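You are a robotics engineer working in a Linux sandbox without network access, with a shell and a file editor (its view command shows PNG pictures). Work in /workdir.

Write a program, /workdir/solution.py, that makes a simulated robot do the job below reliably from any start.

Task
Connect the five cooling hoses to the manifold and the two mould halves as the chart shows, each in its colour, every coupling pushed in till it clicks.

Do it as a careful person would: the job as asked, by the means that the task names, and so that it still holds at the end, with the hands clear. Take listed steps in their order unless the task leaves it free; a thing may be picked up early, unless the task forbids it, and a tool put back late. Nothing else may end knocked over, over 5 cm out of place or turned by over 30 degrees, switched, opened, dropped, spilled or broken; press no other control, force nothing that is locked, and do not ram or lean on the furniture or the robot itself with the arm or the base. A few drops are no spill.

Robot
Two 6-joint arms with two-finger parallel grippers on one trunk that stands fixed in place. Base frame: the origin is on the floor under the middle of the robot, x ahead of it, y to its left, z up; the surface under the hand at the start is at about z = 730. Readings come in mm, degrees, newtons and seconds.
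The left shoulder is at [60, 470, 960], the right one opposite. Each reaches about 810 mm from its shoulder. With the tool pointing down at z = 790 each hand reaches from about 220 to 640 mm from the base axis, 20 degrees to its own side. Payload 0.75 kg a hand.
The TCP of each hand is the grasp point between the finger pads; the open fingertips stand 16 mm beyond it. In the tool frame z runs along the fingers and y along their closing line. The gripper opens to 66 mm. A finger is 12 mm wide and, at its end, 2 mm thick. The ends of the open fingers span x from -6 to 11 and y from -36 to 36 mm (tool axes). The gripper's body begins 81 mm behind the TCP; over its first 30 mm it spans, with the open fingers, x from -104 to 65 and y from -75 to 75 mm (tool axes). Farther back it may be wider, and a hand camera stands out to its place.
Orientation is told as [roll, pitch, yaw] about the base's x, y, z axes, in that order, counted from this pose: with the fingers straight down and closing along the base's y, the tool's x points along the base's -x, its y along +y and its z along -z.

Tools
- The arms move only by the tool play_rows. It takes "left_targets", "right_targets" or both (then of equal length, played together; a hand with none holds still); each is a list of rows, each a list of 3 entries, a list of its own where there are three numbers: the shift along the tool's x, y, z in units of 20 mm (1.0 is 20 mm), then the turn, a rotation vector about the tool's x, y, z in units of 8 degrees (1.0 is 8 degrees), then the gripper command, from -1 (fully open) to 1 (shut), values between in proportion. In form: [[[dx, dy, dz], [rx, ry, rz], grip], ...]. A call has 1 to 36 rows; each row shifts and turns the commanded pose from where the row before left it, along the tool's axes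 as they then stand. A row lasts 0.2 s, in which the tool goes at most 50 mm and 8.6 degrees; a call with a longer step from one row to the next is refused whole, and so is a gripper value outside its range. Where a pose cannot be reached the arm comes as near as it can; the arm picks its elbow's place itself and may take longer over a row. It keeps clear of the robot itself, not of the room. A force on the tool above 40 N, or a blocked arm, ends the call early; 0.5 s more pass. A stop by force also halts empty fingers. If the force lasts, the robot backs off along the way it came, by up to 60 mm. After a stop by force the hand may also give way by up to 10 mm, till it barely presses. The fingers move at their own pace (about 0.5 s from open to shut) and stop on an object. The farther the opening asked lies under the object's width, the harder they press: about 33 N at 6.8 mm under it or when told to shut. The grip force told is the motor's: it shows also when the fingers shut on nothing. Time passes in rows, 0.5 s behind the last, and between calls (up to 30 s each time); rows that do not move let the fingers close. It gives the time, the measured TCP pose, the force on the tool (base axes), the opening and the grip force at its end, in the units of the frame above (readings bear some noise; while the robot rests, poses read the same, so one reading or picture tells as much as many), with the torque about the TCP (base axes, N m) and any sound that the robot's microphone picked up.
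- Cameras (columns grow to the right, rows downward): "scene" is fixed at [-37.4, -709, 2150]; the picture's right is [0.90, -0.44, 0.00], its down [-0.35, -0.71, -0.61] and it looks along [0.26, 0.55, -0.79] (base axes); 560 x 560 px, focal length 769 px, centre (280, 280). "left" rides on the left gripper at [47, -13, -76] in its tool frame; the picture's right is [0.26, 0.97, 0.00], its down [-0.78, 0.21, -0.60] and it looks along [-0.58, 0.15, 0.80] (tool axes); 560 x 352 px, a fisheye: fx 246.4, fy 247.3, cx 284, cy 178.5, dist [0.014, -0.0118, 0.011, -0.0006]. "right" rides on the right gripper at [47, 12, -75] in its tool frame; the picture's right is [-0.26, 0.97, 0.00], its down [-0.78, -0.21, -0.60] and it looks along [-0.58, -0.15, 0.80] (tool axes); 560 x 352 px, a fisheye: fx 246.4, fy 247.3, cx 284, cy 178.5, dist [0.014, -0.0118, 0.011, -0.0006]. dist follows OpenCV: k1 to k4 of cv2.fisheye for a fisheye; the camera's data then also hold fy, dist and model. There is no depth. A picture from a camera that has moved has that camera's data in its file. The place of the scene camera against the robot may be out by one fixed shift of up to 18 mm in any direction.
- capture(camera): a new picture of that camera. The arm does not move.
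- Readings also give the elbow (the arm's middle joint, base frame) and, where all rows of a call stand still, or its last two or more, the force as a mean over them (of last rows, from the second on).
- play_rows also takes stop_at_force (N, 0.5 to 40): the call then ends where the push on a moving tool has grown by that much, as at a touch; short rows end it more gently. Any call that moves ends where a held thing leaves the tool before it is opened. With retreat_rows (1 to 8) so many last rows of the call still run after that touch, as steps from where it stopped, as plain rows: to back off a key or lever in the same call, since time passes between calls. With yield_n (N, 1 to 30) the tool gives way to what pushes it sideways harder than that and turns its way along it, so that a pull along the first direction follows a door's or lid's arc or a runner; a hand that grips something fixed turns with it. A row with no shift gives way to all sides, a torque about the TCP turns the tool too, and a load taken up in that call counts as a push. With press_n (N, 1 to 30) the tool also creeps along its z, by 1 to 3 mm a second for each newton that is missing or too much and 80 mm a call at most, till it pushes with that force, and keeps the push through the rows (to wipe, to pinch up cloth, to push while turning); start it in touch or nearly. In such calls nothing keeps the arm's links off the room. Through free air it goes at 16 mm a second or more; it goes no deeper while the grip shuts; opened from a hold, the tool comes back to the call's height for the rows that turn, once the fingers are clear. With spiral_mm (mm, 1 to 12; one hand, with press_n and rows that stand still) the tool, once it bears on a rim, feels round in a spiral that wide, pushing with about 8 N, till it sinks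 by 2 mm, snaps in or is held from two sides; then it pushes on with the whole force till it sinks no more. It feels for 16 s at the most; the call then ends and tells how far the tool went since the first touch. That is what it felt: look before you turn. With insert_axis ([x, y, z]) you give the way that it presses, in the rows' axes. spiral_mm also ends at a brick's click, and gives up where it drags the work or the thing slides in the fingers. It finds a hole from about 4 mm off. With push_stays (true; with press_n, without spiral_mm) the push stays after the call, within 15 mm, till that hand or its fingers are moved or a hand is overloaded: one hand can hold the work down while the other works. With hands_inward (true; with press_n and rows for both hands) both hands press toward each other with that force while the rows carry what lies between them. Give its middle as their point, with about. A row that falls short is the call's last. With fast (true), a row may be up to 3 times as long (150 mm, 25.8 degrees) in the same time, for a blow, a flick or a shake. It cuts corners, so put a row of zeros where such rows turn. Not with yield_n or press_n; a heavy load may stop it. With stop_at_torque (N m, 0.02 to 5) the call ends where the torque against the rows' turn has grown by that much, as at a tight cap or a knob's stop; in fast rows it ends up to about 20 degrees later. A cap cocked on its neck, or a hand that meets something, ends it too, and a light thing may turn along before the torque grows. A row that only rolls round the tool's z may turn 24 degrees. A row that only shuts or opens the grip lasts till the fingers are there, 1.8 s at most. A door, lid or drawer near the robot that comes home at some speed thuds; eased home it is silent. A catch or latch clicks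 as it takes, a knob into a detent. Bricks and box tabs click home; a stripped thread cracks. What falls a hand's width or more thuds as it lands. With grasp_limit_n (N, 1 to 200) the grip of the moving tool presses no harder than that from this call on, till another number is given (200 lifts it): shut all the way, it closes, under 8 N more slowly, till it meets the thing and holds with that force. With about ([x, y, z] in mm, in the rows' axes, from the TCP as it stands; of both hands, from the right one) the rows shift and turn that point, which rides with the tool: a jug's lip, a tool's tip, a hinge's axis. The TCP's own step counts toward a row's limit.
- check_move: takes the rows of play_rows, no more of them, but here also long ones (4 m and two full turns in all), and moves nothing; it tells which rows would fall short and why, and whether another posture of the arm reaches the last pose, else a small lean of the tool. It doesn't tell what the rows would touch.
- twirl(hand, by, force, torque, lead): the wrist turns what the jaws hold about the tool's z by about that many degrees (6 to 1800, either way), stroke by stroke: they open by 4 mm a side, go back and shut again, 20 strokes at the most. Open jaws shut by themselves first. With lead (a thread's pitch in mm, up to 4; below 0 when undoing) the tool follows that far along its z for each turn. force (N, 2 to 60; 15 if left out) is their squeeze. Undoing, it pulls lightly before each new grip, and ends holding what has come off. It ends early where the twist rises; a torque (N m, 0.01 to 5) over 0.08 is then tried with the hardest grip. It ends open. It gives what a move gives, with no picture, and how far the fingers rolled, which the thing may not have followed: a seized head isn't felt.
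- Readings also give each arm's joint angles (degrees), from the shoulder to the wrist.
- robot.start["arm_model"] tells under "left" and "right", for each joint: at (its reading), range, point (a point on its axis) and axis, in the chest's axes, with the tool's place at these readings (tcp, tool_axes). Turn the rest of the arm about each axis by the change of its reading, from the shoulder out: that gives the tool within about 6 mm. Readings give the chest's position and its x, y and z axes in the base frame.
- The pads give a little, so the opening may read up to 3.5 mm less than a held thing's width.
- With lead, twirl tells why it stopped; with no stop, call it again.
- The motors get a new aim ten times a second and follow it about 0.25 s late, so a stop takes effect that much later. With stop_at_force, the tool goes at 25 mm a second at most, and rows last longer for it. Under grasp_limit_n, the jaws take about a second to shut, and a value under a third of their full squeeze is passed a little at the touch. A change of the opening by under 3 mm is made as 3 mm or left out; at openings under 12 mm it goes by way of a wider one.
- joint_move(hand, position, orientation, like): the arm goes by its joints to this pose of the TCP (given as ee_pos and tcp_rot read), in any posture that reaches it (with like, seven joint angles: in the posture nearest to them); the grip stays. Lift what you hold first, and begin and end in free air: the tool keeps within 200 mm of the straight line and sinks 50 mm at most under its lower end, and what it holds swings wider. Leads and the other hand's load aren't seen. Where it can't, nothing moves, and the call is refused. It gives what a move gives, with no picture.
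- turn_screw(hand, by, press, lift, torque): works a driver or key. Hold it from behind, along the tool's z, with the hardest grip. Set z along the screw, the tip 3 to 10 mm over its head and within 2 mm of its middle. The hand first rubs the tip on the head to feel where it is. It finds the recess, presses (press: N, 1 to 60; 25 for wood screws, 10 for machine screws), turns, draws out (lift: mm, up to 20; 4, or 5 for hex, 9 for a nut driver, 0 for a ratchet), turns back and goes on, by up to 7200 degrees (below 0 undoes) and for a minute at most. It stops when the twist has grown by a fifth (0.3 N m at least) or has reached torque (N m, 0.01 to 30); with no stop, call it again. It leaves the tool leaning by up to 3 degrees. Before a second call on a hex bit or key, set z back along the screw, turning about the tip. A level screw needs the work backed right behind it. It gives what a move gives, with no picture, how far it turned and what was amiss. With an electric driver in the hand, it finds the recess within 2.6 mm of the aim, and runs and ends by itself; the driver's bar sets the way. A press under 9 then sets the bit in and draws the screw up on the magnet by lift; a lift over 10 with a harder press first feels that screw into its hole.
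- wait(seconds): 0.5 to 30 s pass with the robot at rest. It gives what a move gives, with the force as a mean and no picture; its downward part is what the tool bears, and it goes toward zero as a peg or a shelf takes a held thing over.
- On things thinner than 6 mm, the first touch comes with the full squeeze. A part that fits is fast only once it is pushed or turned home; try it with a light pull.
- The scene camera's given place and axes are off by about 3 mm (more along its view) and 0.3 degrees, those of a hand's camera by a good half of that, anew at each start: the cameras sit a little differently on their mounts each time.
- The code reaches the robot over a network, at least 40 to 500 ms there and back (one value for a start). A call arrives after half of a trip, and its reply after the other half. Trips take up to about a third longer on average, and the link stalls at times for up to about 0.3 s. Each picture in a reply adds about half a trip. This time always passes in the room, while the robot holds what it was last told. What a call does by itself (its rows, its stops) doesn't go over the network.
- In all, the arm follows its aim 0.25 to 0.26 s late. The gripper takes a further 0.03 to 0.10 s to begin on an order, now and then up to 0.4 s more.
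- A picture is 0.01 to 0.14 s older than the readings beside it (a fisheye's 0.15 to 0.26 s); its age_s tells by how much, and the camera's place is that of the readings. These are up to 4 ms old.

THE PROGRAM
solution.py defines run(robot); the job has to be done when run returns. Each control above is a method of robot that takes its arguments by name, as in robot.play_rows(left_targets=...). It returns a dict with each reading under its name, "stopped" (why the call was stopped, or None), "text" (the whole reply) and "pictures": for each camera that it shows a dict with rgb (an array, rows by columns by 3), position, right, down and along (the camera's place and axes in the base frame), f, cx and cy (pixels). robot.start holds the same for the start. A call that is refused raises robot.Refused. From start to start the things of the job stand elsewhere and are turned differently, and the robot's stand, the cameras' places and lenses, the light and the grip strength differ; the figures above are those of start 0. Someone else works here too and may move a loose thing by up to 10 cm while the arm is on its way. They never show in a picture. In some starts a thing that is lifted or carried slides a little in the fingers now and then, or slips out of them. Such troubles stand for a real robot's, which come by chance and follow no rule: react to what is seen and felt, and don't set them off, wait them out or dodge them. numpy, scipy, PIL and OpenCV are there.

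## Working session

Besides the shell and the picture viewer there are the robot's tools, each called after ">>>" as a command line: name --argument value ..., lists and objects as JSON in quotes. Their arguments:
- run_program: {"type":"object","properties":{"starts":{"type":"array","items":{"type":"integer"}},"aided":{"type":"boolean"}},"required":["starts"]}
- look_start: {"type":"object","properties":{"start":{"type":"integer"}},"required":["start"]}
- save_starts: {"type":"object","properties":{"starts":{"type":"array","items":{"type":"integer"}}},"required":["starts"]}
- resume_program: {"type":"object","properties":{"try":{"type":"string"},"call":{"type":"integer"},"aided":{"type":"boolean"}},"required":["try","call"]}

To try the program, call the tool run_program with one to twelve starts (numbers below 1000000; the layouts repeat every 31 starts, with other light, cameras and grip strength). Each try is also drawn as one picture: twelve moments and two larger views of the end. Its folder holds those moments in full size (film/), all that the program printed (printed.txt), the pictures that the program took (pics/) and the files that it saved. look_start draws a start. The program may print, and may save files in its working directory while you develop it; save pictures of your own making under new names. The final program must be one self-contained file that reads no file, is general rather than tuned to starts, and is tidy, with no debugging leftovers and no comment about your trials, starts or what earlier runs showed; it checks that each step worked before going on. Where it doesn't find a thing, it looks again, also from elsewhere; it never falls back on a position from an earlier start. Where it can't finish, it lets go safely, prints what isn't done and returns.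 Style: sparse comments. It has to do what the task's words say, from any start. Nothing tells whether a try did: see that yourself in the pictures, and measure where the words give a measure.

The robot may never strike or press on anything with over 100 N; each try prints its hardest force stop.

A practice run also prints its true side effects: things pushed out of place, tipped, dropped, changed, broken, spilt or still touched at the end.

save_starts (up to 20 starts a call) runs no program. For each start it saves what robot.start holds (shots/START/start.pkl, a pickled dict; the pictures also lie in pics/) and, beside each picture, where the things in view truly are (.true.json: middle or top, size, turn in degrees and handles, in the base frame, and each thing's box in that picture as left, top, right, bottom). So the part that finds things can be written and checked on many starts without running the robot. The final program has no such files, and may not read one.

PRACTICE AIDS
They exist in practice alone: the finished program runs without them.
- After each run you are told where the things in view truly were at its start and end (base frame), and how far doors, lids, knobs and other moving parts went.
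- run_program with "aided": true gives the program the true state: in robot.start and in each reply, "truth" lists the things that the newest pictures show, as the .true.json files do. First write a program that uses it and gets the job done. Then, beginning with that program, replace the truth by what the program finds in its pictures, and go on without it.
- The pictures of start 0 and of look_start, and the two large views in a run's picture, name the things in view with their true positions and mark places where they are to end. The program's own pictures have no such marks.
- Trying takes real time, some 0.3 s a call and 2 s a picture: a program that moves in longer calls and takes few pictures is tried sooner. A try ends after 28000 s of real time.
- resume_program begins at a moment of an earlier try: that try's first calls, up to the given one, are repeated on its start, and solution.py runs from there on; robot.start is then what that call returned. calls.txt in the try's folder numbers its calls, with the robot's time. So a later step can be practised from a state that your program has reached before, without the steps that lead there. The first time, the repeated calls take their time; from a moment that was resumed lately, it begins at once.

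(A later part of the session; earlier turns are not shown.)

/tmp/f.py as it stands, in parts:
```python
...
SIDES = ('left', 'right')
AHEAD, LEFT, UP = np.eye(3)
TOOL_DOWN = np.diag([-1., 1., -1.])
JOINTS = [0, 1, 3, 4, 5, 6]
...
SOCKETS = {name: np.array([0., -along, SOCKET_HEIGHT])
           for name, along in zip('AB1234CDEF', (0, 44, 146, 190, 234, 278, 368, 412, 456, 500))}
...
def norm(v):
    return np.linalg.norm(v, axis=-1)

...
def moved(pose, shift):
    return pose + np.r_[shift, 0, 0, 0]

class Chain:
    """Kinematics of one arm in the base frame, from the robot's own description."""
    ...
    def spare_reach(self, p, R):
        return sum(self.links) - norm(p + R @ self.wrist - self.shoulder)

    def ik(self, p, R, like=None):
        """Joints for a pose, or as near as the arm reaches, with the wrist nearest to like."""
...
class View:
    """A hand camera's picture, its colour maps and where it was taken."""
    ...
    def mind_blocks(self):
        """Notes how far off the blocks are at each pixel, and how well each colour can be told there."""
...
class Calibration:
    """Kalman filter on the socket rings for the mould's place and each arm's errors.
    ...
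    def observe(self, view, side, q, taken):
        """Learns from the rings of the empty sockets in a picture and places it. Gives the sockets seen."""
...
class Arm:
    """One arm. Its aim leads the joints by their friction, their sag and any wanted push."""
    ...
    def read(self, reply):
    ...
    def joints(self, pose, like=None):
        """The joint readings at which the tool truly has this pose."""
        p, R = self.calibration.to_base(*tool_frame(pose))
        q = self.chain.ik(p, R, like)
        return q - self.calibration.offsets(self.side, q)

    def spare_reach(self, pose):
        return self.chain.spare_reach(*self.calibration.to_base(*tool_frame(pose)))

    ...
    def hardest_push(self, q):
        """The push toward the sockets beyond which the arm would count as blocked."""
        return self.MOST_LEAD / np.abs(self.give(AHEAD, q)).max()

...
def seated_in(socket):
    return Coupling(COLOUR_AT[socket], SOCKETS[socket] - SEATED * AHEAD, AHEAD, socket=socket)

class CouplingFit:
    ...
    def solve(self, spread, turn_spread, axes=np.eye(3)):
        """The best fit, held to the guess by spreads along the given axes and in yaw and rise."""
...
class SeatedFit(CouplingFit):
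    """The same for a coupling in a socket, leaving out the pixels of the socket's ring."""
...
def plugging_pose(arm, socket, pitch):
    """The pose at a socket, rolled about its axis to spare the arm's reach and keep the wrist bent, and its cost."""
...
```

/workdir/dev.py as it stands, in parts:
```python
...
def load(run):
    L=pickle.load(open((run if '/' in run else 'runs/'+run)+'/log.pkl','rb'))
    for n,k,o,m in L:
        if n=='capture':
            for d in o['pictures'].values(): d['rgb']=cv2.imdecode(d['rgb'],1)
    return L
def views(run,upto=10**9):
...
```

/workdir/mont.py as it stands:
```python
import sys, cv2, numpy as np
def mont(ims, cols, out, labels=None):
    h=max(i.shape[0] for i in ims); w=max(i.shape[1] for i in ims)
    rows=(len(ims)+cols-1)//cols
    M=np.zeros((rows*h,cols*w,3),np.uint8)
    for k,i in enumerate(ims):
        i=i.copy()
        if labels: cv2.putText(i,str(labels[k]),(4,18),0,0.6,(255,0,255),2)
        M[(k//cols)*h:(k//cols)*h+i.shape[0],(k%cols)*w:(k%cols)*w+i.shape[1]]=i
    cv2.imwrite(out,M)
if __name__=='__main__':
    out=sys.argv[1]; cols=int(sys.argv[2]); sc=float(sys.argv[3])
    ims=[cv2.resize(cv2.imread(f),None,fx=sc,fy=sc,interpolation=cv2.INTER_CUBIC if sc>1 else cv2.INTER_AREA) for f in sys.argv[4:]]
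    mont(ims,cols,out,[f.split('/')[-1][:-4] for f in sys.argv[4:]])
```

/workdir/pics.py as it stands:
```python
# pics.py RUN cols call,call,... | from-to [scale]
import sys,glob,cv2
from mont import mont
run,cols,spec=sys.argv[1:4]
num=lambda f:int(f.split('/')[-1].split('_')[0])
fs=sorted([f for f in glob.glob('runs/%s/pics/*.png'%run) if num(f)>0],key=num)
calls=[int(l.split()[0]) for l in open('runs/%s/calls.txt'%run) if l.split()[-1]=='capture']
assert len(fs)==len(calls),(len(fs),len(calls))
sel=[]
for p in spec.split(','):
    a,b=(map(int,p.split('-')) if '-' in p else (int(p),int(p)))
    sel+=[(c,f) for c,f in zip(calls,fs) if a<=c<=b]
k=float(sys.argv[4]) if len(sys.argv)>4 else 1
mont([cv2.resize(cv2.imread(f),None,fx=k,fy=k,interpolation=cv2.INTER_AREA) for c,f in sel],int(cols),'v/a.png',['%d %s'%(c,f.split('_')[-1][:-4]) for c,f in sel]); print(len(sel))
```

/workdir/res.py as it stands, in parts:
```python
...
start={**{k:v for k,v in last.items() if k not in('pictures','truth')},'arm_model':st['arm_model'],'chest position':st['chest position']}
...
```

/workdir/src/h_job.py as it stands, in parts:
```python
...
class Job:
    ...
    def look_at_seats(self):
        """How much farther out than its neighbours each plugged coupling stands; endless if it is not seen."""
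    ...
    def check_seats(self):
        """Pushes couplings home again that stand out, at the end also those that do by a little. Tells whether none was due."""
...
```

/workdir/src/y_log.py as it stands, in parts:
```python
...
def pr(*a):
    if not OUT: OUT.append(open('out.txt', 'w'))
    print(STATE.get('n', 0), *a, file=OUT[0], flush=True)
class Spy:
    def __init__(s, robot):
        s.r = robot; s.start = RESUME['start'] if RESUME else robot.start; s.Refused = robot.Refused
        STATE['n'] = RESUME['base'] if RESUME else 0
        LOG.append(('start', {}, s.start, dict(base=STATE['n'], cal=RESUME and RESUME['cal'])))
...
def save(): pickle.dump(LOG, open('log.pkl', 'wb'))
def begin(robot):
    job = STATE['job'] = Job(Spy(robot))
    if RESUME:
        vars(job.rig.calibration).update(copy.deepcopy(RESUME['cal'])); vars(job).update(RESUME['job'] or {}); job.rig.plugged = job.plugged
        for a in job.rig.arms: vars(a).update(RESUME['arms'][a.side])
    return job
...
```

```bash
cd /workdir && awk '$1>520{ if($4=="capture") printf "%s(%d)* ", $1,$2; else printf "%s(%d) ", $1,$2}' runs/037_start105/calls.txt
```

```text
521(843) 522(843)* 523(843)* 524(846) 525(846)* 526(847)* 527(849) 528(850)* 529(850)* 530(862) 531(865) 532(865)* 533(866) 534(866)* 535(868) 536(869) 537(870) 538(871) 539(872) 540(873) 541(874) 542(875) 543(876) 544(877) 545(879) 546(880) 547(884) 548(886) 549(888) 550(888)* 551(890) 552(890)* 553(891) 554(892) 555(893) 556(894) 557(897) 558(899) 559(901) 560(903) 561(906) 562(907) 563(908) 564(910) 565(911) 566(912) 567(914) 568(917) 569(919) 570(921) 571(923) 572(925) 573(926) 574(927) 575(928) 576(930) 577(932) 578(935) 579(937) 580(939) 581(940) 582(941) 583(942) 584(943) 585(944) 586(947) 587(949) 588(951) 589(953) 590(956) 591(957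) 592(958) 593(961) 594(964) 595(965) 596(965)* 597(967) 598(969) 599(969)* 600(974) 601(975) 602(975)* 603(980) 604(982) 605(982)* 606(983) 607(984) 608(986) 609(987) 610(988) 611(989) 612(990) 613(992) 614(994) 615(997) 616(999) 617(1001) 618(1002) 619(1003) 620(1004) 621(1005) 622(1006) 623(1007) 624(1008) 625(1011) 626(1013) 627(1015) 628(1017) 629(1019) 630(1021) 631(1022) 632(1023) 633(1024) 634(1025) 635(1028) 636(1030) 637(1032) 638(1034) 639(1036) 640(1038) 641(1039) 642(1042) 643(1046) 644(1046)* 645(1046)* 646(1049) 647(1049)* 648(1049)* 649(1052) 650(1052)* 651(1052)* 652(1055) 653(1055)* 654(1055)* 655(1064) 656(1067) 657(1067)* 658(1068) 659(1069)* 660(1070) 661(1071) 662(1072) 663(1073) 664(1074) 665(1075) 666(1077) 667(1078) 668(1079) 669(1080) 670(1081) 671(1083) 672(1086) 673(1089) 674(1091) 675(1091)* 676(1093) 677(1093)* 678(1094) 679(1095) 680(1096) 681(1097) 682(1099) 683(1101) 684(1104) 685(1106) 686(1107) 687(1108) 688(1111) 689(1113) 690(1114) 691(1114)* 692(1116) 693(1118) 694(1118)* 695(1123) 696(1124) 697(1124)* 698(1129) 699(1131) 700(1131)* 701(1132) 702(1133) 703(1135) 704(1136) 705(1137) 706(1138) 707(1139) 708(1141) 709(1143) 710(1145) 711(1148) 712(1150) 713(1151) 714(1152) 715(1153) 716(1154) 717(1155) 718(1156) 719(1157) 720(1159) 721(1162) 722(1164) 723(1166) 724(1168) 725(1169) 726(1170) 727(1172) 728(1173) 729(1175) 730(1177) 731(1179) 732(1182) 733(1184) 734(1185) 735(1186) 736(1189) 737(1192) 738(1194) 739(1194)* 740(1196) 741(1197) 742(1198)* 743(1202) 744(1204) 745(1204)* 746(1208) 747(1210) 748(1211)* 749(1212) 750(1213) 751(1214) 752(1215) 753(1216) 754(1217) 755(1218) 756(1221) 757(1223) 758(1225) 759(1227) 760(1230) 761(1231) 762(1232) 763(1233) 764(1234) 765(1235) 766(1236) 767(1237) 768(1239) 769(1241) 770(1244) 771(1246)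 772(1248) 773(1249) 774(1250) 775(1252) 776(1253) 777(1254) 778(1255) 779(1256) 780(1258) 781(1260) 782(1263) 783(1265) 784(1267) 785(1268) 786(1269) 787(1272) 788(1275) 789(1277) 790(1277)* 791(1279) 792(1281) 793(1281)* 794(1285) 795(1287) 796(1287)* 797(1290) 798(1292) 799(1292)* 800(1294) 801(1295) 802(1296) 803(1297) 804(1298) 805(1299) 806(1301) 807(1304) 808(1306) 809(1308) 810(1310) 811(1312) 812(1313) 813(1316) 814(1320) 815(1321) 816(1321)* 817(1323) 818(1325) 819(1325)* 820(1330) 821(1331) 822(1331)* 823(1336) 
```

```bash
cd /workdir && python3 pics.py 037_start105 3 532,534,550,552,602,605,697,700,822
```

```text
9
```

View /workdir/v/a.png

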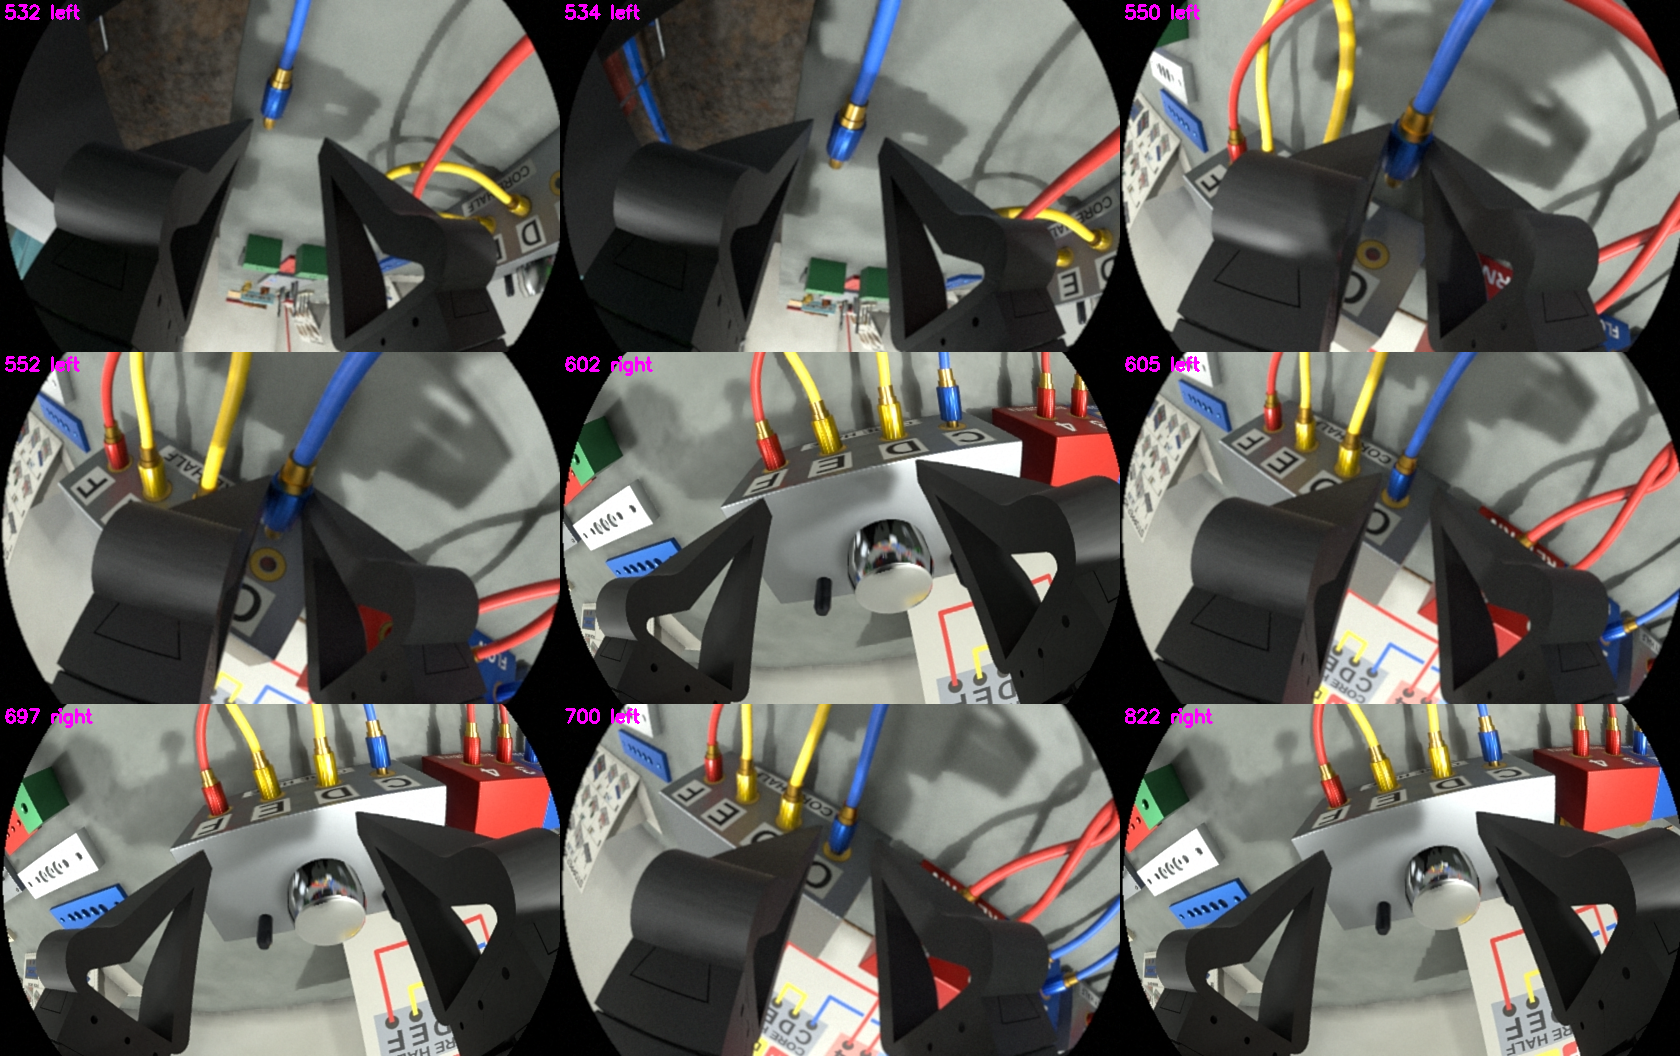

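```bash
cd /workdir && cat res.py mkres.py; cat src/z_r2.py; python3 - <<'E'
import pickle
s=pickle.load(open('/workdir/shots/105/start.pkl','rb'))
print(s.keys()); print({k:v for k,v in s['pictures']['left'].items() if k!='rgb'})
E
cat runs/037_start105/pics/000_left.json
```

```text
# usage: res.py run call experiment.py  -> solution.py that restores the rig's state at that call
exec(open('dev.py').read())
import base64,os,zlib
run,call,exp=sys.argv[1],int(sys.argv[2]),sys.argv[3]
L=load(run); st=L[0][2]
base=L[0][3].get('base',0); i=call-base
m=L[i][3]
if 'cal' in m: c=m['cal']
else:
    cal,V=views(run,i+1); c={k:getattr(cal,k) for k in ('x','P','found','seen_at','sightings')}
    for h in SIDES: m['arms'][h].update(camera=[v for v in V if v.side==h][-1].mount[0],grip=-1. if L[i][2][h+'_gripper_width']>60 else 1. if L[i][2][h+'_finger_force']>20 else 1-L[i][2][h+'_gripper_width']/33)
last=[e[2] for e in L[:i+1] if e[0]!='capture'][-1]
start={**{k:v for k,v in last.items() if k not in('pictures','truth')},'arm_model':st['arm_model'],'chest position':st['chest position']}
S=dict(start=start,cal=c,arms=m['arms'],base=call,job=m.get('job'))
open('/tmp/exp.py','w').write('RESUME = pickle.loads(__import__("zlib").decompress(__import__("base64").b64decode(%r)))\n'%base64.b64encode(zlib.compress(pickle.dumps(S)))+open(exp).read())
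os.system('sh mk.sh /tmp/exp.py')
import sys,pickle,numpy as np
run,call=sys.argv[1],int(sys.argv[2])
L=pickle.load(open(run+'/log.pkl','rb')); st=L[call][3]
am=pickle.load(open(sys.argv[3]+'/log.pkl','rb'))[0][2]['arm_model'] if len(sys.argv)>3 else L[0][2]['arm_model']
print('AM=',repr(am))
print("STATE=dict(kin={h:Chain(AM[h],np.array([0,0,960.])) for h in AM},dq={h:np.array(v) for h,v in %r.items()},cmd={h:(np.array(a),np.array(b)) for h,(a,b) in %r.items()},grip=%r)"%({h:v.tolist() for h,v in st['dq'].items()},{h:(a.tolist(),b.tolist()) for h,(a,b) in st['cmd'].items()},st['grip']))
_enter, _push = Plugging.enter, push
def half(self, across):
    global push
    if len(self.rig.plugged) in (1, 7) and not STATE.get(len(self.rig.plugged)):
        push = lambda rig, arm, pose, force: _push(rig, arm, pose, min(force, 11))
        ok = _enter(self, across); push = _push
        if ok: STATE[len(self.rig.plugged)] = 1; self.rig.clicked = True; pr('LEFT HALF IN')
        return ok
    return _enter(self, across)
Plugging.enter = half
def run(robot):
    job = begin(robot); job.ROUNDS = 20
    try:
        pr('END', job.work(), sorted(job.plugged))
    except Exception: pr(traceback.format_exc())
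    finally: save()
dict_keys(['stopped', 'text', 'clock', 'left_ee_pos', 'left_tcp_rot', 'left_contact_force', 'left_ft_torque', 'left_gripper_width', 'left_finger_force', 'left_joint angles', 'left_elbow', 'right_ee_pos', 'right_tcp_rot', 'right_contact_force', 'right_ft_torque', 'right_gripper_width', 'right_finger_force', 'right_joint angles', 'right_elbow', 'chest position', 'chest axes', 'pictures', 'arm_model'])
{'position': array([ 390. ,  336.5, 1108.8]), 'right': array([-0.2526,  0.9675,  0.011 ]), 'down': array([0.7893, 0.1996, 0.5807]), 'along': array([ 0.5596,  0.1554, -0.8141]), 'f': 246.4, 'cx': 284.0, 'cy': 178.5, 'fy': 247.3, 'dist': array([ 0.014 , -0.0118,  0.011 , -0.0006]), 'model': 'fisheye', 'age_s': 0.169}
{"position": [390.0, 336.5, 1108.8], "right": [-0.2526, 0.9675, 0.011], "down": [0.7893, 0.1996, 0.5807], "along": [0.5596, 0.1554, -0.8141], "f": 246.4, "cx": 284.0, "cy": 178.5, "fy": 247.3, "dist": [0.014, -0.0118, 0.011, -0.0006], "model": "fisheye", "age_s": 0.169}
```

```bash
cd /workdir && cat > rebuild.py <<'E'
# rebuild.py RUN : a log.pkl made from the saved pictures of a run without log
exec(open('dev.py').read())
import json,copy
run=sys.argv[1]; n0=int(run.split('start')[1]); st=pickle.load(open('shots/%d/start.pkl'%n0,'rb'))
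num=lambda f:int(f.split('/')[-1].split('_')[0])
fs=iter(sorted([f for f in glob.glob('runs/%s/pics/*.png'%run) if num(f)>0],key=num))
names=[l.split()[-1] for l in open('runs/%s/calls.txt'%run)]
cal=Calibration({h:Chain(st['arm_model'][h],np.array(st['chest position'])) for h in SIDES}); arms={h:Arm(h,cal,st) for h in SIDES}
mount={h:View(st['pictures'][h],arms[h].told,66).mount for h in SIDES}
last={k:v for k,v in st.items() if k not in('pictures','text')}
L=[('start',{},st,dict(base=0,cal=None))]; plugged=set(); k=0; tg=None; views=[]; pairs=0
for i,name in enumerate(names):
    def meta(): return dict(tag=tg,cal=copy.deepcopy({n:v for n,v in vars(cal).items() if n!='chains'}),job=dict(plugged=set(plugged),vain_rounds=1),
        arms={h:dict(lean=np.zeros(6),aim=a.q,sag=np.zeros(6),grip=-1.,laden=False,camera=mount[h][0],farther=0.) for h,a in arms.items()})
    if name!='capture':
        last=dict(last); L.append((name,{},last,meta())); continue
    f=next(fs); h=f.split('_')[-1][:-4]; d=json.load(open(f[:-3]+'json')); d={a:np.array(b) if isinstance(b,list) else b for a,b in d.items()}
    rgb=cv2.imread(f)[...,::-1].copy(); pair=names[i-1]=='capture' or names[i+1:i+2]==['capture']
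    C=Rotation.from_matrix(np.array([d['right'],d['down'],d['along']]).T).as_matrix(); R=C@mount[h][1].T; p=d['position']-R@mount[h][0]
    q=cal.chains[h].ik(p,R); q7=np.zeros(7); q7[JOINTS]=np.degrees(q)
    last.update({h+'_ee_pos':p,h+'_tcp_rot':Rotation.from_matrix(R@TOOL_DOWN).as_euler('xyz',degrees=True),h+'_joint angles':q7,h+'_gripper_width':66 if pair else 20})
    a=arms[h]; a.read(last)
    if pair and h=='left':
        if pairs%4==0: k+=pairs>0; tg='survey_%d'%k; views=[]; first=len(L)
        pairs+=1
    elif not pair: tg='other_%d'%k
    L.append((name,dict(camera=h),dict(pictures={h:{**d,'rgb':cv2.imencode('.png',rgb)[1]}}),meta()))
    v=View({**d,'rgb':rgb},a.told,a.opening); v.sockets=cal.observe(v,h,a.q,plugged)
    if pair:
        views.append(v.mind_blocks())
        if len(views)==8 and k:
            seen={s for w in views for s in w.sockets}
            plugged|={s for s in SOCKETS if s not in seen and SeatedFit(views,seated_in(s)).solve([3,3,3],[2,2]).match>.5}
            for e in L[first:]: e[3]['job']['plugged']=set(plugged)
            print(k,first,sorted(plugged))
pickle.dump(L,open('runs/%s/log.pkl'%run,'wb')); print(cal.x[:4])
E
python3 rebuild.py 037_start105 & python3 rebuild.py 037_start110 > /tmp/r110; wait; head -12 /tmp/r110
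```

```text
1 18 []
2 74 ['A']
3 122 ['1', 'A']
4 192 ['1', 'A', 'E']
5 227 ['1', 'A', 'E']
6 298 ['1', 'A', 'D', 'E']
7 345 ['1', 'A', 'D', 'E', 'F']
8 382 ['1', 'A', 'D', 'E', 'F']
9 426 ['1', '4', 'A', 'D', 'E', 'F']
10 474 ['1', '3', '4', 'A', 'D', 'E', 'F']
11 519 ['1', '3', '4', 'A', 'B', 'D', 'E', 'F']
12 644 ['1', '3', '4', 'A', 'B', 'C', 'D', 'E', 'F']
[501.8 371.9 731.1   0. ]
1 16 []
2 63 ['E']
3 114 ['D', 'E']
4 165 ['C', 'D', 'E']
5 210 ['2', 'C', 'D', 'E']
6 257 ['2', 'A', 'C', 'D', 'E']
7 304 ['1', '2', 'A', 'C', 'D', 'E']
8 351 ['1', '2', 'A', 'C', 'D', 'E', 'F']
9 395 ['1', '2', '4', 'A', 'C', 'D', 'E', 'F']
10 407 ['1', '2', '4', 'A', 'C', 'D', 'E', 'F']
11 419 ['1', '2', '4', 'A', 'C', 'D', 'E', 'F']
12 440 ['1', '2', '4', 'A', 'C', 'D', 'E', 'F']
```

```bash
cd /workdir && python3 t4.py 037_start110:1 037_start110:3 037_start110:4 037_start110:5 037_start110:7 037_start110:8 2>&1 | cut -c1-170
```

```text
== 037_start110:1
  margins red [46, 94, 153]
  margins blue [25, 48, 50]
  margins yellow [10, 178, 179]
   red True [-91.1 -46.2  10.1] 81 m1.05 [-245.7 -481.1   19.3] -114 m0.99 
   red True [-137.2   41.8   10.3] 71 m1.05 [-152.9 -413.8   10.1] -77 m0.76 
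   blue True [-193.8 -577.6   14.3] -90 m0.98 [-191.3 -113.5   10. ] 88 m0.51 
   blue True [-181.3  118.3    9.4] 87 m0.68 [-235.1 -337.2   16. ] -99 m0.49 
   yellow True [ -44.7 -154.7   12.3] 88 m1.05 [ -49.3 -448.3    8.7] -91 m1.05 
  option yellow 1 E -46 snags 0.0 cover 0.0 sequel 14.5 left 8.3
  option blue 1 A -194 snags 0.0 cover 0.0 sequel 17.1 left 10.3
  option blue 1 C -203 snags 0.0 cover 0.0 sequel 19.1 left 1.8
  option red 1 F -172 snags 0.0 cover 0.0 sequel 20.6 left 9.8
  option blue 1 2 -194 snags 0.0 cover 0.0 sequel 20.7 left 10.0
  option red 1 F -157 snags 0.0 cover 0.0 sequel 24.5 None
  option blue 1 1 -203 snags 0.0 cover 0.0 sequel 23.7 left 1.1
  option red 0 B -172 snags 0.0 cover 0.0 sequel 25.1 left 1.2
PLUG yellow E left [ -49.7 -443.5   10.6  -90.9   21.8   14. ] 30.0 
time 2.3
== 037_start110:3
  margins red [39, 174, 194]
  margins blue [25, 62, 65]
   red True [-82.9 -48.    9.1] 73 m1.06 [-235.6 -486.5   16.2] -112 m1.01 
   red True [-139.1   42.7    8.8] 73 m1.06 [-156.3 -414.7    9.3] -79 m1.04 
   blue True [-179.9  117.1    8.6] 86 m1.05 [-234.1 -339.1   14. ] -98 m0.69 
   blue True [-192.9 -578.    13.8] -90 m1.05 [-190.5 -114.2   10.1] 86 m0.70 
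  option red 1 F -156 snags 0.0 cover 0.0 sequel 15.1 None
  option blue 1 C -203 snags 0.0 cover 0.0 sequel 15.5 left 1.8
  option red 1 F -172 snags 0.0 cover 6.0 sequel 12.1 left 11.3
  option red 0 B -172 snags 0.0 cover 0.0 sequel 18.3 left 1.2
  option blue 1 A -193 snags 0.0 cover 0.0 sequel 18.0 left 11.0
  option blue 1 2 -193 snags 0.0 cover 0.0 sequel 18.0 left 10.7
  option red 0 B -156 snags 0.0 cover 0.0 sequel 24.5 left 1.2
  option blue 0 C -193 snags 0.0 cover 0.0 sequel 24.3 left 5.2
PLUG red F left [-157.2 -410.5   10.2  -79.5   21.5    7. ] 30.0 
time 3.0
== 037_start110:4
  margins red [122, 192, 226]
  margins blue [24, 51, 111]
   red True [-139.1   42.8    9.3] 73 m1.06 [-156.2 -414.8    9.8] -79 m1.06 
   red True [-83.2 -48.5   9.7] 73 m1.06 [-235.6 -486.9   15. ] -112 m1.06 
   blue True C 0 m1.00 [-174.7   -8.9    9.2] 81 m1.06 
   blue True [-196.3 -578.3   12.8] -91 m1.06 [-196.2 -114.4   12.8] 94 m0.58 
  option blue 1 2 -152 snags 0.0 cover 0.0 sequel 17.9 left 3.2
PLUG blue 2 left [-175.3  -12.7    8.9   81.4   20.3    0. ] 25.0 
time 0.3
== 037_start110:5
  margins red [38, 178, 214]
  margins blue [10, 186, 187]
   red True [-138.7   42.8    8.9] 73 m1.06 [-156.4 -414.9   10.3] -79 m1.06 
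   red True [-82.8 -48.8   9.5] 73 m1.06 [-235.3 -486.6   15. ] -112 m1.04 
   blue True [-197.3 -114.8    9.5] 90 m1.05 [-196.7 -578.2   12.9] -91 m1.05 
  option blue 0 A -194 snags 0.0 cover 0.0 sequel 15.2 left 1.5
  option red 1 F -170 snags 0.0 cover 6.0 sequel 12.9 left 12.7
  option red 1 F -156 snags 0.0 cover 0.0 sequel 23.7 None
  option red 0 B -156 snags 0.0 cover 0.0 sequel 24.2 left 1.2
  option red 0 B -170 snags 0.0 cover 0.0 sequel 26.3 left 1.2
  option blue 1 1 -194 snags 0.0 cover 0.0 sequel 31.4 False
  option red 0 4 -170 snags 2.3 cover 0.0 sequel 30.9 False
  option red 1 3 -170 snags 6.8 cover 6.0 sequel 28.7 left 4.1
PLUG blue A left [-197.4 -118.7    9.2   89.7   21.     0. ] 30.0 
time 2.0
== 037_start110:7
  margins red [36, 157, 214]
   red True [-138.9   43.8    9.1] 75 m1.06 [-159.1 -413.6   10.4] -79 m1.06 
   red True [-89.5 -47.   10.2] 67 m1.06 [-241.5 -484.7   14.7] -107 m1.06 
  option red 1 F -170 snags 0.0 cover 5.4 sequel 4.0 left 10.0
  option red 0 B -173 snags 0.0 cover 0.0 sequel 11.4 left 1.2
  option red 0 B -170 snags 3.0 cover 0.0 sequel 13.2 left 1.2
  option red 1 F -173 snags 0.0 cover 0.0 sequel 18.1 None
  option red 1 3 -170 snags 6.2 cover 5.4 sequel 18.5 left 1.5
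  option red 1 3 -173 snags 0.0 cover 0.0 sequel 32.4 False
  option red 0 4 -170 snags 16.1 cover 0.0 sequel 22.0 False
  option red 0 4 -173 snags 18.5 cover 0.0 sequel 38.8 False
PLUG red F left [-160.1 -409.4   11.3  -78.9   20.     7. ] 30.0 
time 1.8
== 037_start110:8
  margins red [29, 41, 209]
   red True F 0 m1.00 [-219.5 -154.5   10.1] 89 m1.06 
  option red 1 4 -167 snags 0.0 cover 0.0 sequel 0.0 left 1.1
PLUG red 4 left [-219.6 -158.4    9.8   89.4   19.9    0. ] 30.0 
time 0.4
```

View /workdir/v/a.png

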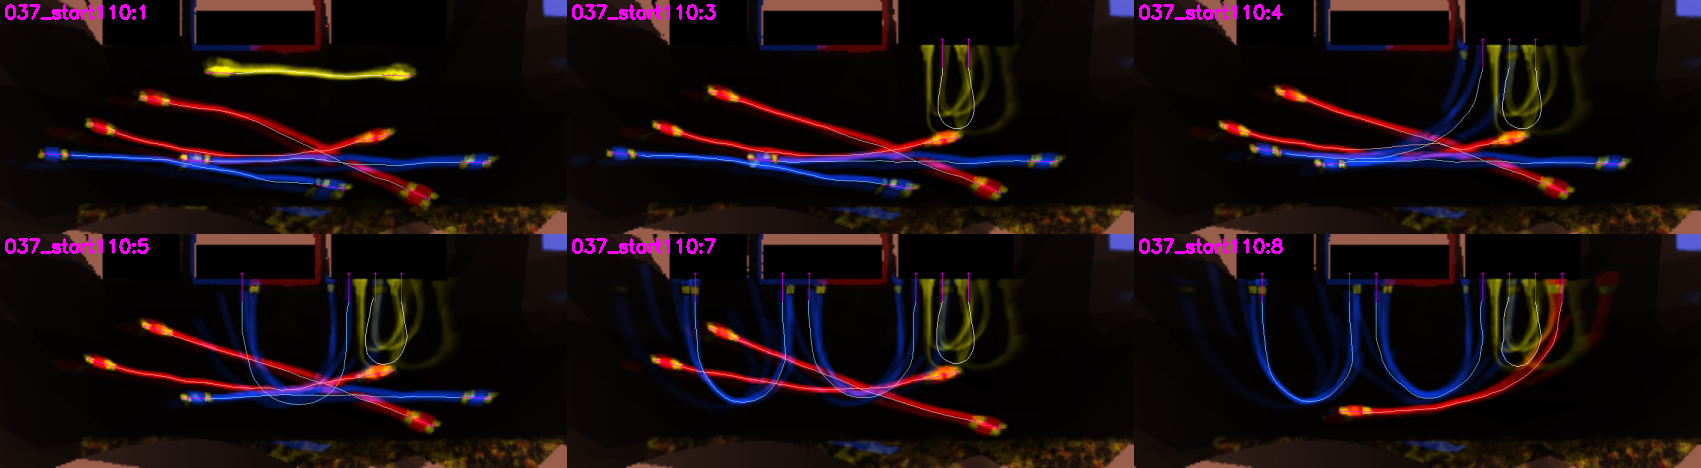

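```bash
cd /workdir && cat > st16.py <<'E'
import re,glob,numpy as np
np.set_printoptions(precision=0,suppress=True,linewidth=200)
def cross2(a,b): return a[0]*b[1]-a[1]*b[0]
def inter(A,B):
    d=A[1,:2]-A[0,:2]; e=B[1,:2]-B[0,:2]; D=cross2(d,e)
    if abs(D)<1e-6: return None
    t=cross2(B[0,:2]-A[0,:2],e)/D; u=cross2(B[0,:2]-A[0,:2],d)/D
    return (t,u) if 0<t<1 and 0<u<1 else None
R=[]
for f in sorted(glob.glob('runs/0[23]*/out.txt')):
    if int(f.split('/')[1][:3])<26: continue
    S=[]
    for l in open(f):
        w=l.split()
        if len(w)<2: continue
        if w[1]=='survey': S.append(dict(k=w[2],h=[],act=None))
        elif S and w[1] in('red','blue','yellow'):
            P=[np.array(m.split(),float) for m in re.findall(r'\[([^\]]*)\] -?\d+ m',l)]
            so=re.findall(r'(?:True|False) ([A-F1-4]) 0 m',l)
            if so: P=[np.array([-12,-dict(zip('AB1234CDEF',(0,44,146,190,234,278,368,412,456,500)))[so[0]],46.])]+P
            S[-1]['h'].append((w[1],np.array(P),bool(so)))
        elif S and w[1] in('PLUG','SHIFT'):
            S[-1]['act']=(w[1],w[2],w[3],np.array(re.findall(r'\[([^\]]*)\]',l)[0].split(),float))
    for a,b in zip(S,S[1:]):
        if not a['act']: continue
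        kind,col,sock,pose=a['act']; H=[h for h in a['h'] if len(h[1])==2]
        own=[h for h in H if h[0]==col]
        if not own: continue
        def dist(h):
            p,q=h[1][:,:2]; t=np.clip((pose[:2]-p)@(q-p)/((q-p)@(q-p)),0,1); return min(np.linalg.norm(p+t*(q-p)-pose[:2])+ (kind=='PLUG')*min(np.linalg.norm(h[1][:,:2]-pose[:2],axis=1)),1e9)
        me=min(own,key=dist); E=me[1] if np.linalg.norm(me[1][0,:2]-pose[:2])<np.linalg.norm(me[1][1,:2]-pose[:2]) else me[1][::-1]
        for h in H:
            if h is me or h[2]: continue
            new=[e for g in b['h'] if g[0]==h[0] for e in g[1]]
            if not new: new=[np.array([-999,0,0])]
            N=np.array([min(new,key=lambda e:np.linalg.norm(e[:2]-p[:2])) for p in h[1]])
            d=N-h[1]; R.append((np.linalg.norm(d[:,:2],axis=1).max(),d[:,0].min(),inter(E,h[1]),f.split('/')[1],a['k'],kind,col,sock,me[2],h[0],h[1][:,:2].ravel(),N[:,:2].ravel(),E[:,:2].ravel()))
print(len(R))
for name,sel in (('cross',[r for r in R if r[2]]),('no',[r for r in R if not r[2]])):
    dx=np.array([r[1] for r in sel]); print(name,len(sel),[(t,int((dx<-t).sum())) for t in (10,20,30,50,80)])
for r in sorted(R,key=lambda r:r[1])[:60]: print('%.0f %.0f'%r[:2],r[2] and '%.2f %.2f'%r[2],*r[3:])
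E
python3 st16.py
```

```text
1274
cross 299 [(10, 23), (20, 18), (30, 13), (50, 5), (80, 2)]
no 975 [(10, 21), (20, 8), (30, 7), (50, 3), (80, 1)]
952 -762 0.77 0.57 033_start48 9 PLUG red B False blue [-237. -111. -242. -576.] [-999    0 -999    0] [-112.  -43. -278. -477.]
124 -117 0.35 0.43 027_start62 1 SHIFT red 1 False yellow [-156.  -62.  -37. -332.] [-190.  -82. -154. -374.] [-144. -333.  -34.  115.]
96 -96 None 030_start68 1 SHIFT blue C False red [-171. -343.  -82.  119.] [-178. -344. -178.  123.] [-204.   34. -182. -433.]
83 -76 None 028_start46 6 PLUG blue C True red [-106.  -46. -175. -506.] [-105.  -31. -250. -472.] [-124. -561.  -12. -190.]
80 -71 None 031_start52 17 PLUG blue 2 True blue [-165.   25.  -64. -428.] [-236.  -13.  -67. -444.] [-118.   -5.  -12. -368.]
63 -62 0.22 0.55 028_start41 12 PLUG red 3 False blue [-206. -511. -103.  -60.] [-245. -505. -164.  -49.] [-135. -367. -202.   93.]
53 -53 0.84 0.86 036_start76 1 PLUG yellow E False red [ -13. -598.  -70. -143.] [ -18. -600. -122. -147.] [-273. -334.  -22. -184.]
52 -52 0.32 0.69 030_start54 1 PLUG yellow E False blue [-200. -489.    9. -103.] [-213. -534.  -42. -104.] [ -38. -314.  -91.  -27.]
48 -48 0.84 0.86 027_start45 1 PLUG yellow E False red [ -13. -599.  -70. -143.] [ -13. -600. -117. -147.] [-272. -337.  -22. -184.]
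46 -46 None 036_start77 1 PLUG red B False yellow [ -81.  -70.  -88. -364.] [-126.  -67. -134. -361.] [ -62.    7.  -61. -455.]
45 -45 0.32 0.69 029_start54 1 PLUG yellow E False blue [-200. -489.    9. -102.] [-221. -528.  -36. -106.] [ -38. -314.  -91.  -26.]
44 -42 0.28 0.07 031_start33 3 PLUG red B False red [-111.  -48.  -55. -507.] [-153.  -60.  -93. -509.] [ -90.   49. -150. -408.]
43 -42 0.29 0.08 036_start64 3 PLUG red B False red [-112.  -48.  -56. -507.] [-154.  -60.  -91. -509.] [ -90.   49. -151. -410.]
41 -40 0.29 0.08 030_start33 3 PLUG red B False red [-113.  -49.  -56. -508.] [-153.  -58.  -92. -510.] [ -91.   49. -152. -408.]
35 -34 None 033_start49 2 PLUG yellow D True red [-168. -371.  -66.   81.] [-176. -370. -101.   88.] [-135. -248.  -12. -456.]
34 -34 0.44 0.63 033_start48 7 SHIFT red 4 False blue [-208. -577. -203. -113.] [-242. -576. -237. -110.] [-275. -474. -115.  -39.]
36 -34 0.41 0.41 033_start48 6 PLUG red F False red [ -87.  -48. -241. -486.] [-115.  -39. -275. -474.] [-158. -416. -139.   42.]
102 -33 None 035_start79 12 PLUG red B False blue [-190. -576. -185. -111.] [-205. -475. -218.  -16.] [-162.  -47. -174. -509.]
39 -33 0.53 0.45 035_start56 1 PLUG red F False yellow [ -85.  -86.  -31. -377.] [-118. -106.  -56. -396.] [ -97. -457.  -28.   -2.]
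38 -32 None 033_start49 7 PLUG red 3 True red [-108.   89. -183. -369.] [ -98.   97. -215. -349.] [-113. -370.  -12.  -44.]
30 -28 0.36 0.88 030_start54 7 PLUG red B False blue [-220. -552.  -47. -121.] [-248. -542.  -71. -111.] [ -49.   -6. -100. -469.]
53 -28 0.89 0.05 029_start68 8 SHIFT blue 1 True red [-187. -348. -237.  116.] [-215. -303. -256.  161.] [ -12.    0. -211. -361.]
25 -24 0.41 0.59 035_start79 7 PLUG red F False red [-242. -484.  -88.  -47.] [-260. -477. -112.  -39.] [-158. -414. -141.   44.]
24 -23 None 031_start59 8 PLUG red 3 True blue [-230.   45. -111. -402.] [-254.   40. -133. -408.] [ -91. -365.  -12.  -44.]
31 -22 0.25 0.59 030_start33 4 PLUG red 3 True red [-153.  -58.  -92. -510.] [-175.  -37. -110. -495.] [-152. -419.  -12.  -44.]
20 -20 0.11 0.43 028_start41 9 SHIFT red 1 False blue [-188. -508.  -84.  -59.] [-207. -511. -104.  -60.] [-136. -367. -203.   93.]
18 -18 None 028_start47 4 PLUG blue 2 False blue [-186.   21. -214. -444.] [-186.   19. -232. -444.] [-167.  -93. -207. -557.]
17 -16 None 029_start67 1 PLUG yellow E False red [ -83.  -22. -155. -483.] [ -99.  -20. -171. -484.] [ -33. -358.  -36.  -59.]
141 -16 None 035_start51 4 PLUG red 3 True blue [-151. -582. -192. -119.] [-151. -583. -208.   21.] [-156. -415.  -12.  -44.]
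18 -15 0.39 0.87 031_start59 2 PLUG yellow D True blue [-226.   38.  -88. -390.] [-228.   38. -104. -400.] [-168. -254.  -12. -456.]
14 -14 0.23 0.55 031_start52 12 PLUG blue C False blue [-156. -495. -228.  -35.] [-170. -496. -239.  -37.] [-210. -348. -148.  113.]
14 -14 None 031_start34 5 SHIFT red F False red [-161.   28. -158. -437.] [-162.   29. -172. -435.] [-113. -386.  -22.   69.]
14 -14 None 036_start74 3 SHIFT yellow D True red [ -79.   92. -135. -366.] [ -79.   92. -149. -366.] [ -12. -456. -118. -244.]
13 -13 None 033_start48 6 PLUG red F False blue [-192. -115. -195. -580.] [-203. -113. -208. -577.] [-158. -416. -139.   42.]
14 -13 None 033_start43 1 PLUG yellow E False red [-149. -153.  -57. -616.] [-162. -159.  -68. -615.] [ -59. -361.  -59.  -64.]
13 -13 None 036_start77 6 PLUG blue 2 False red [-174.   -7. -170. -470.] [-186.   -8. -181. -471.] [-168. -136. -114. -597.]
12 -12 0.87 0.73 028_start60 4 SHIFT red 1 True blue [-209. -506.  -74.  -63.] [-216. -509.  -86.  -66.] [ -12. -500. -125. -133.]
15 -12 0.40 0.82 029_start54 9 SHIFT red 0 False blue [-213. -534.  -37. -114.] [-224. -534.  -23. -119.] [ -48.   -6. -100. -468.]
13 -12 0.07 0.61 035_start51 2 PLUG yellow D True red [ -48.    9. -155. -440.] [ -60.    4. -155. -449.] [-121. -251.  -12. -456.]
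13 -12 None 036_start74 1 PLUG yellow E False red [-151. -152.  -59. -614.] [-163. -159.  -70. -616.] [ -60. -360.  -64.  -64.]
11 -11 None 029_start50 3 PLUG blue 2 False blue [-231. -426. -202.   38.] [-242. -425. -206.   38.] [-184.  -77. -217. -540.]
12 -11 None 035_start79 7 PLUG red F False blue [-189. -580. -189. -115.] [-200. -576. -199. -113.] [-158. -414. -141.   44.]
11 -11 None 033_start40 7 PLUG red B True blue [-218.   36. -226. -430.] [-229.   38. -223. -427.] [-202.   65.  -12. -234.]
10 -10 None 036_start66 10 PLUG blue C True blue [-214.   69. -202. -395.] [-224.   69. -210. -395.] [-207. -529.  -12. -190.]
161 -9 0.22 0.28 035_start57 2 SHIFT red 3 False blue [-188. -134. -114. -593.] [-197.   27. -114. -593.] [-183. -364. -108.   94.]
9 -9 None 030_start50 8 PLUG blue 2 False blue [-229. -426. -204.   38.] [-239. -426. -208.   39.] [-186.  -76. -218. -540.]
21 -9 0.61 0.83 028_start60 1 PLUG yellow E False red [ -32.   97.  -22. -372.] [ -36.   77.  -31. -391.] [ -41. -476.  -12. -174.]
9 -9 None 033_start43 2 PLUG yellow D True red [ -78.   94. -135. -367.] [ -87.   93. -143. -367.] [-114. -248.  -12. -456.]
9 -8 None 031_start52 2 SHIFT yellow D True blue [-225.  -40. -154. -499.] [-232.  -42. -162. -498.] [ -12. -456. -134. -253.]
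8 -8 0.14 0.29 035_start79 15 PLUG red 3 True blue [-184. -468. -176.   -9.] [-193. -467. -185.   -8.] [-210. -385.  -12.  -44.]
8 -8 None 030_start42 6 SHIFT red F False blue [-171. -512. -197.  -48.] [-173. -511. -204.  -47.] [ -41. -473. -151.  -27.]
8 -8 None 035_start57 5 SHIFT yellow D True red [-109.   94. -185. -364.] [-112.   95. -193. -362.] [ -12. -456. -154. -252.]
32 -8 0.21 0.72 035_start57 8 SHIFT blue 2 False red [-108.   97. -195. -360.] [-116.   66. -198. -389.] [-187. -136. -112. -595.]
127 -8 None 029_start68 1 SHIFT blue 1 False red [-172. -343.  -83.  119.] [-180. -348.  -39.   -1.] [-204.   34. -182. -433.]
8 -8 None 029_start46 4 SHIFT red 1 False blue [-217. -394. -194.   70.] [-218. -392. -202.   73.] [ -62.    8.  -59. -458.]
7 -7 0.13 0.12 027_start62 2 SHIFT yellow 0 False red [-169. -389.  -82.   59.] [-177. -390.  -82.   61.] [-154. -374. -190.  -82.]
8 -7 None 028_start60 1 PLUG yellow E False blue [ -63.  -64. -196. -508.] [ -70.  -64. -204. -506.] [ -41. -476.  -12. -174.]
8 -7 None 030_start68 5 SHIFT red 3 False blue [-136. -356. -167.   95.] [-143. -358. -168.   96.] [-179. -344. -180.  123.]
7 -7 0.85 0.79 028_start41 8 PLUG red F False blue [-181. -507.  -78.  -63.] [-188. -508.  -84.  -59.] [ -57. -549. -107.  -87.]
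8 -7 None 030_start54 8 SHIFT red 3 True blue [ -71. -111. -248. -542.] [ -78. -115. -251. -544.] [-116. -410.  -12.  -44.]
```

```bash
cd /workdir && sed -i "s/s.start = RESUME\['start'\] if RESUME else robot.start;/s.start = {**RESUME['start'], **robot.start} if RESUME else robot.start;/" src/y_log.py && cat > src/z_s1.py <<'E'
def run(robot):
    job = begin(robot)
    for a in job.rig.arms: a.aim = a.q
    job.plugged.add('C')
    try:
        for a in job.rig.arms:
            for pitch in (20,):
                pose, strain = plugging_pose(a, 'C', pitch); pr(a.side, pose, strain, a.spare_reach(pose), a.hardest_push(a.joints(moved(pose, -30 * AHEAD))), np.degrees(a.joints(pose)))
        job.check_seats(); job.look_at_seats()
    except Exception: pr(traceback.format_exc())
    finally: save()
E
python3 res.py 037_start105 593 src/z_s1.py
```

```text
(no output)
```

>>> resume_program --try "037_start105" --call 593 --aided true

```text
start 105: the program ran to its end; ended at 1038 s after 48 calls; force stops 0; side effects: none; picture: runs/039_start105/film.png
truly, at the start (base frame, mm): blue hose middle [286.0, 180.0, 734.0]; blue hose coupling middle [300.0, 413.0, 738.0], turned 177.0 degrees; blue hose coupling middle [275.0, -54.0, 738.0], turned -3.0 degrees; blue hose middle [337.0, 67.0, 734.0]; blue hose coupling middle [317.0, 300.0, 738.0], turned -175.0 degrees; blue hose coupling middle [360.0, -166.0, 738.0], turned 5.0 degrees; red hose middle [405.0, 235.0, 735.0]; red hose coupling middle [434.0, 467.0, 738.0], turned 174.0 degrees; red hose coupling middle [374.0, 3.0, 738.0], turned -8.0 degrees; red hose middle [415.0, -5.0, 736.0]; red hose coupling middle [357.0, 221.0, 738.0], turned -145.0 degrees; red hose coupling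 middle [452.0, -236.0, 738.0], turned 6.0 degrees; yellow hose middle [451.0, 160.0, 735.0]; yellow hose coupling middle [449.0, 309.0, 738.0], turned 0.0 degrees; yellow hose coupling middle [452.0, 11.0, 738.0], turned -179.0 degrees; green riser block middle [320.0, -345.0, 755.0], turned -90.0 degrees
truly, at the end (base frame, mm): blue hose middle [327.0, 116.0, 755.0]; blue hose coupling middle [259.0, 325.0, 738.0], turned -175.0 degrees; blue hose coupling middle [497.0, 5.0, 776.0], turned 87.0 degrees; blue hose middle [378.0, 295.0, 754.0]; blue hose coupling middle [497.0, 372.0, 775.0], turned 89.0 degrees; blue hose coupling middle [497.0, 226.0, 775.0], turned 94.0 degrees; red hose middle [384.0, 214.0, 760.0]; red hose coupling middle [497.0, 328.0, 775.0], turned -93.0 degrees; red hose coupling middle [496.0, 137.0, 775.0], turned 87.0 degrees; red hose middle [394.0, 14.0, 769.0]; red hose coupling middle [497.0, 95.0, 774.0], turned -93.0 degrees; red hose coupling middle [497.0, -126.0, 775.0], turned -92.0 degrees; yellow hose middle [414.0, -64.0, 766.0]; yellow hose coupling middle [497.0, -39.0, 775.0], turned 88.0 degrees; yellow hose coupling middle [496.0, -84.0, 775.0], turned 93.0 degrees; green riser block middle [410.0, -345.0, 755.0], turned -90.0 degrees
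```

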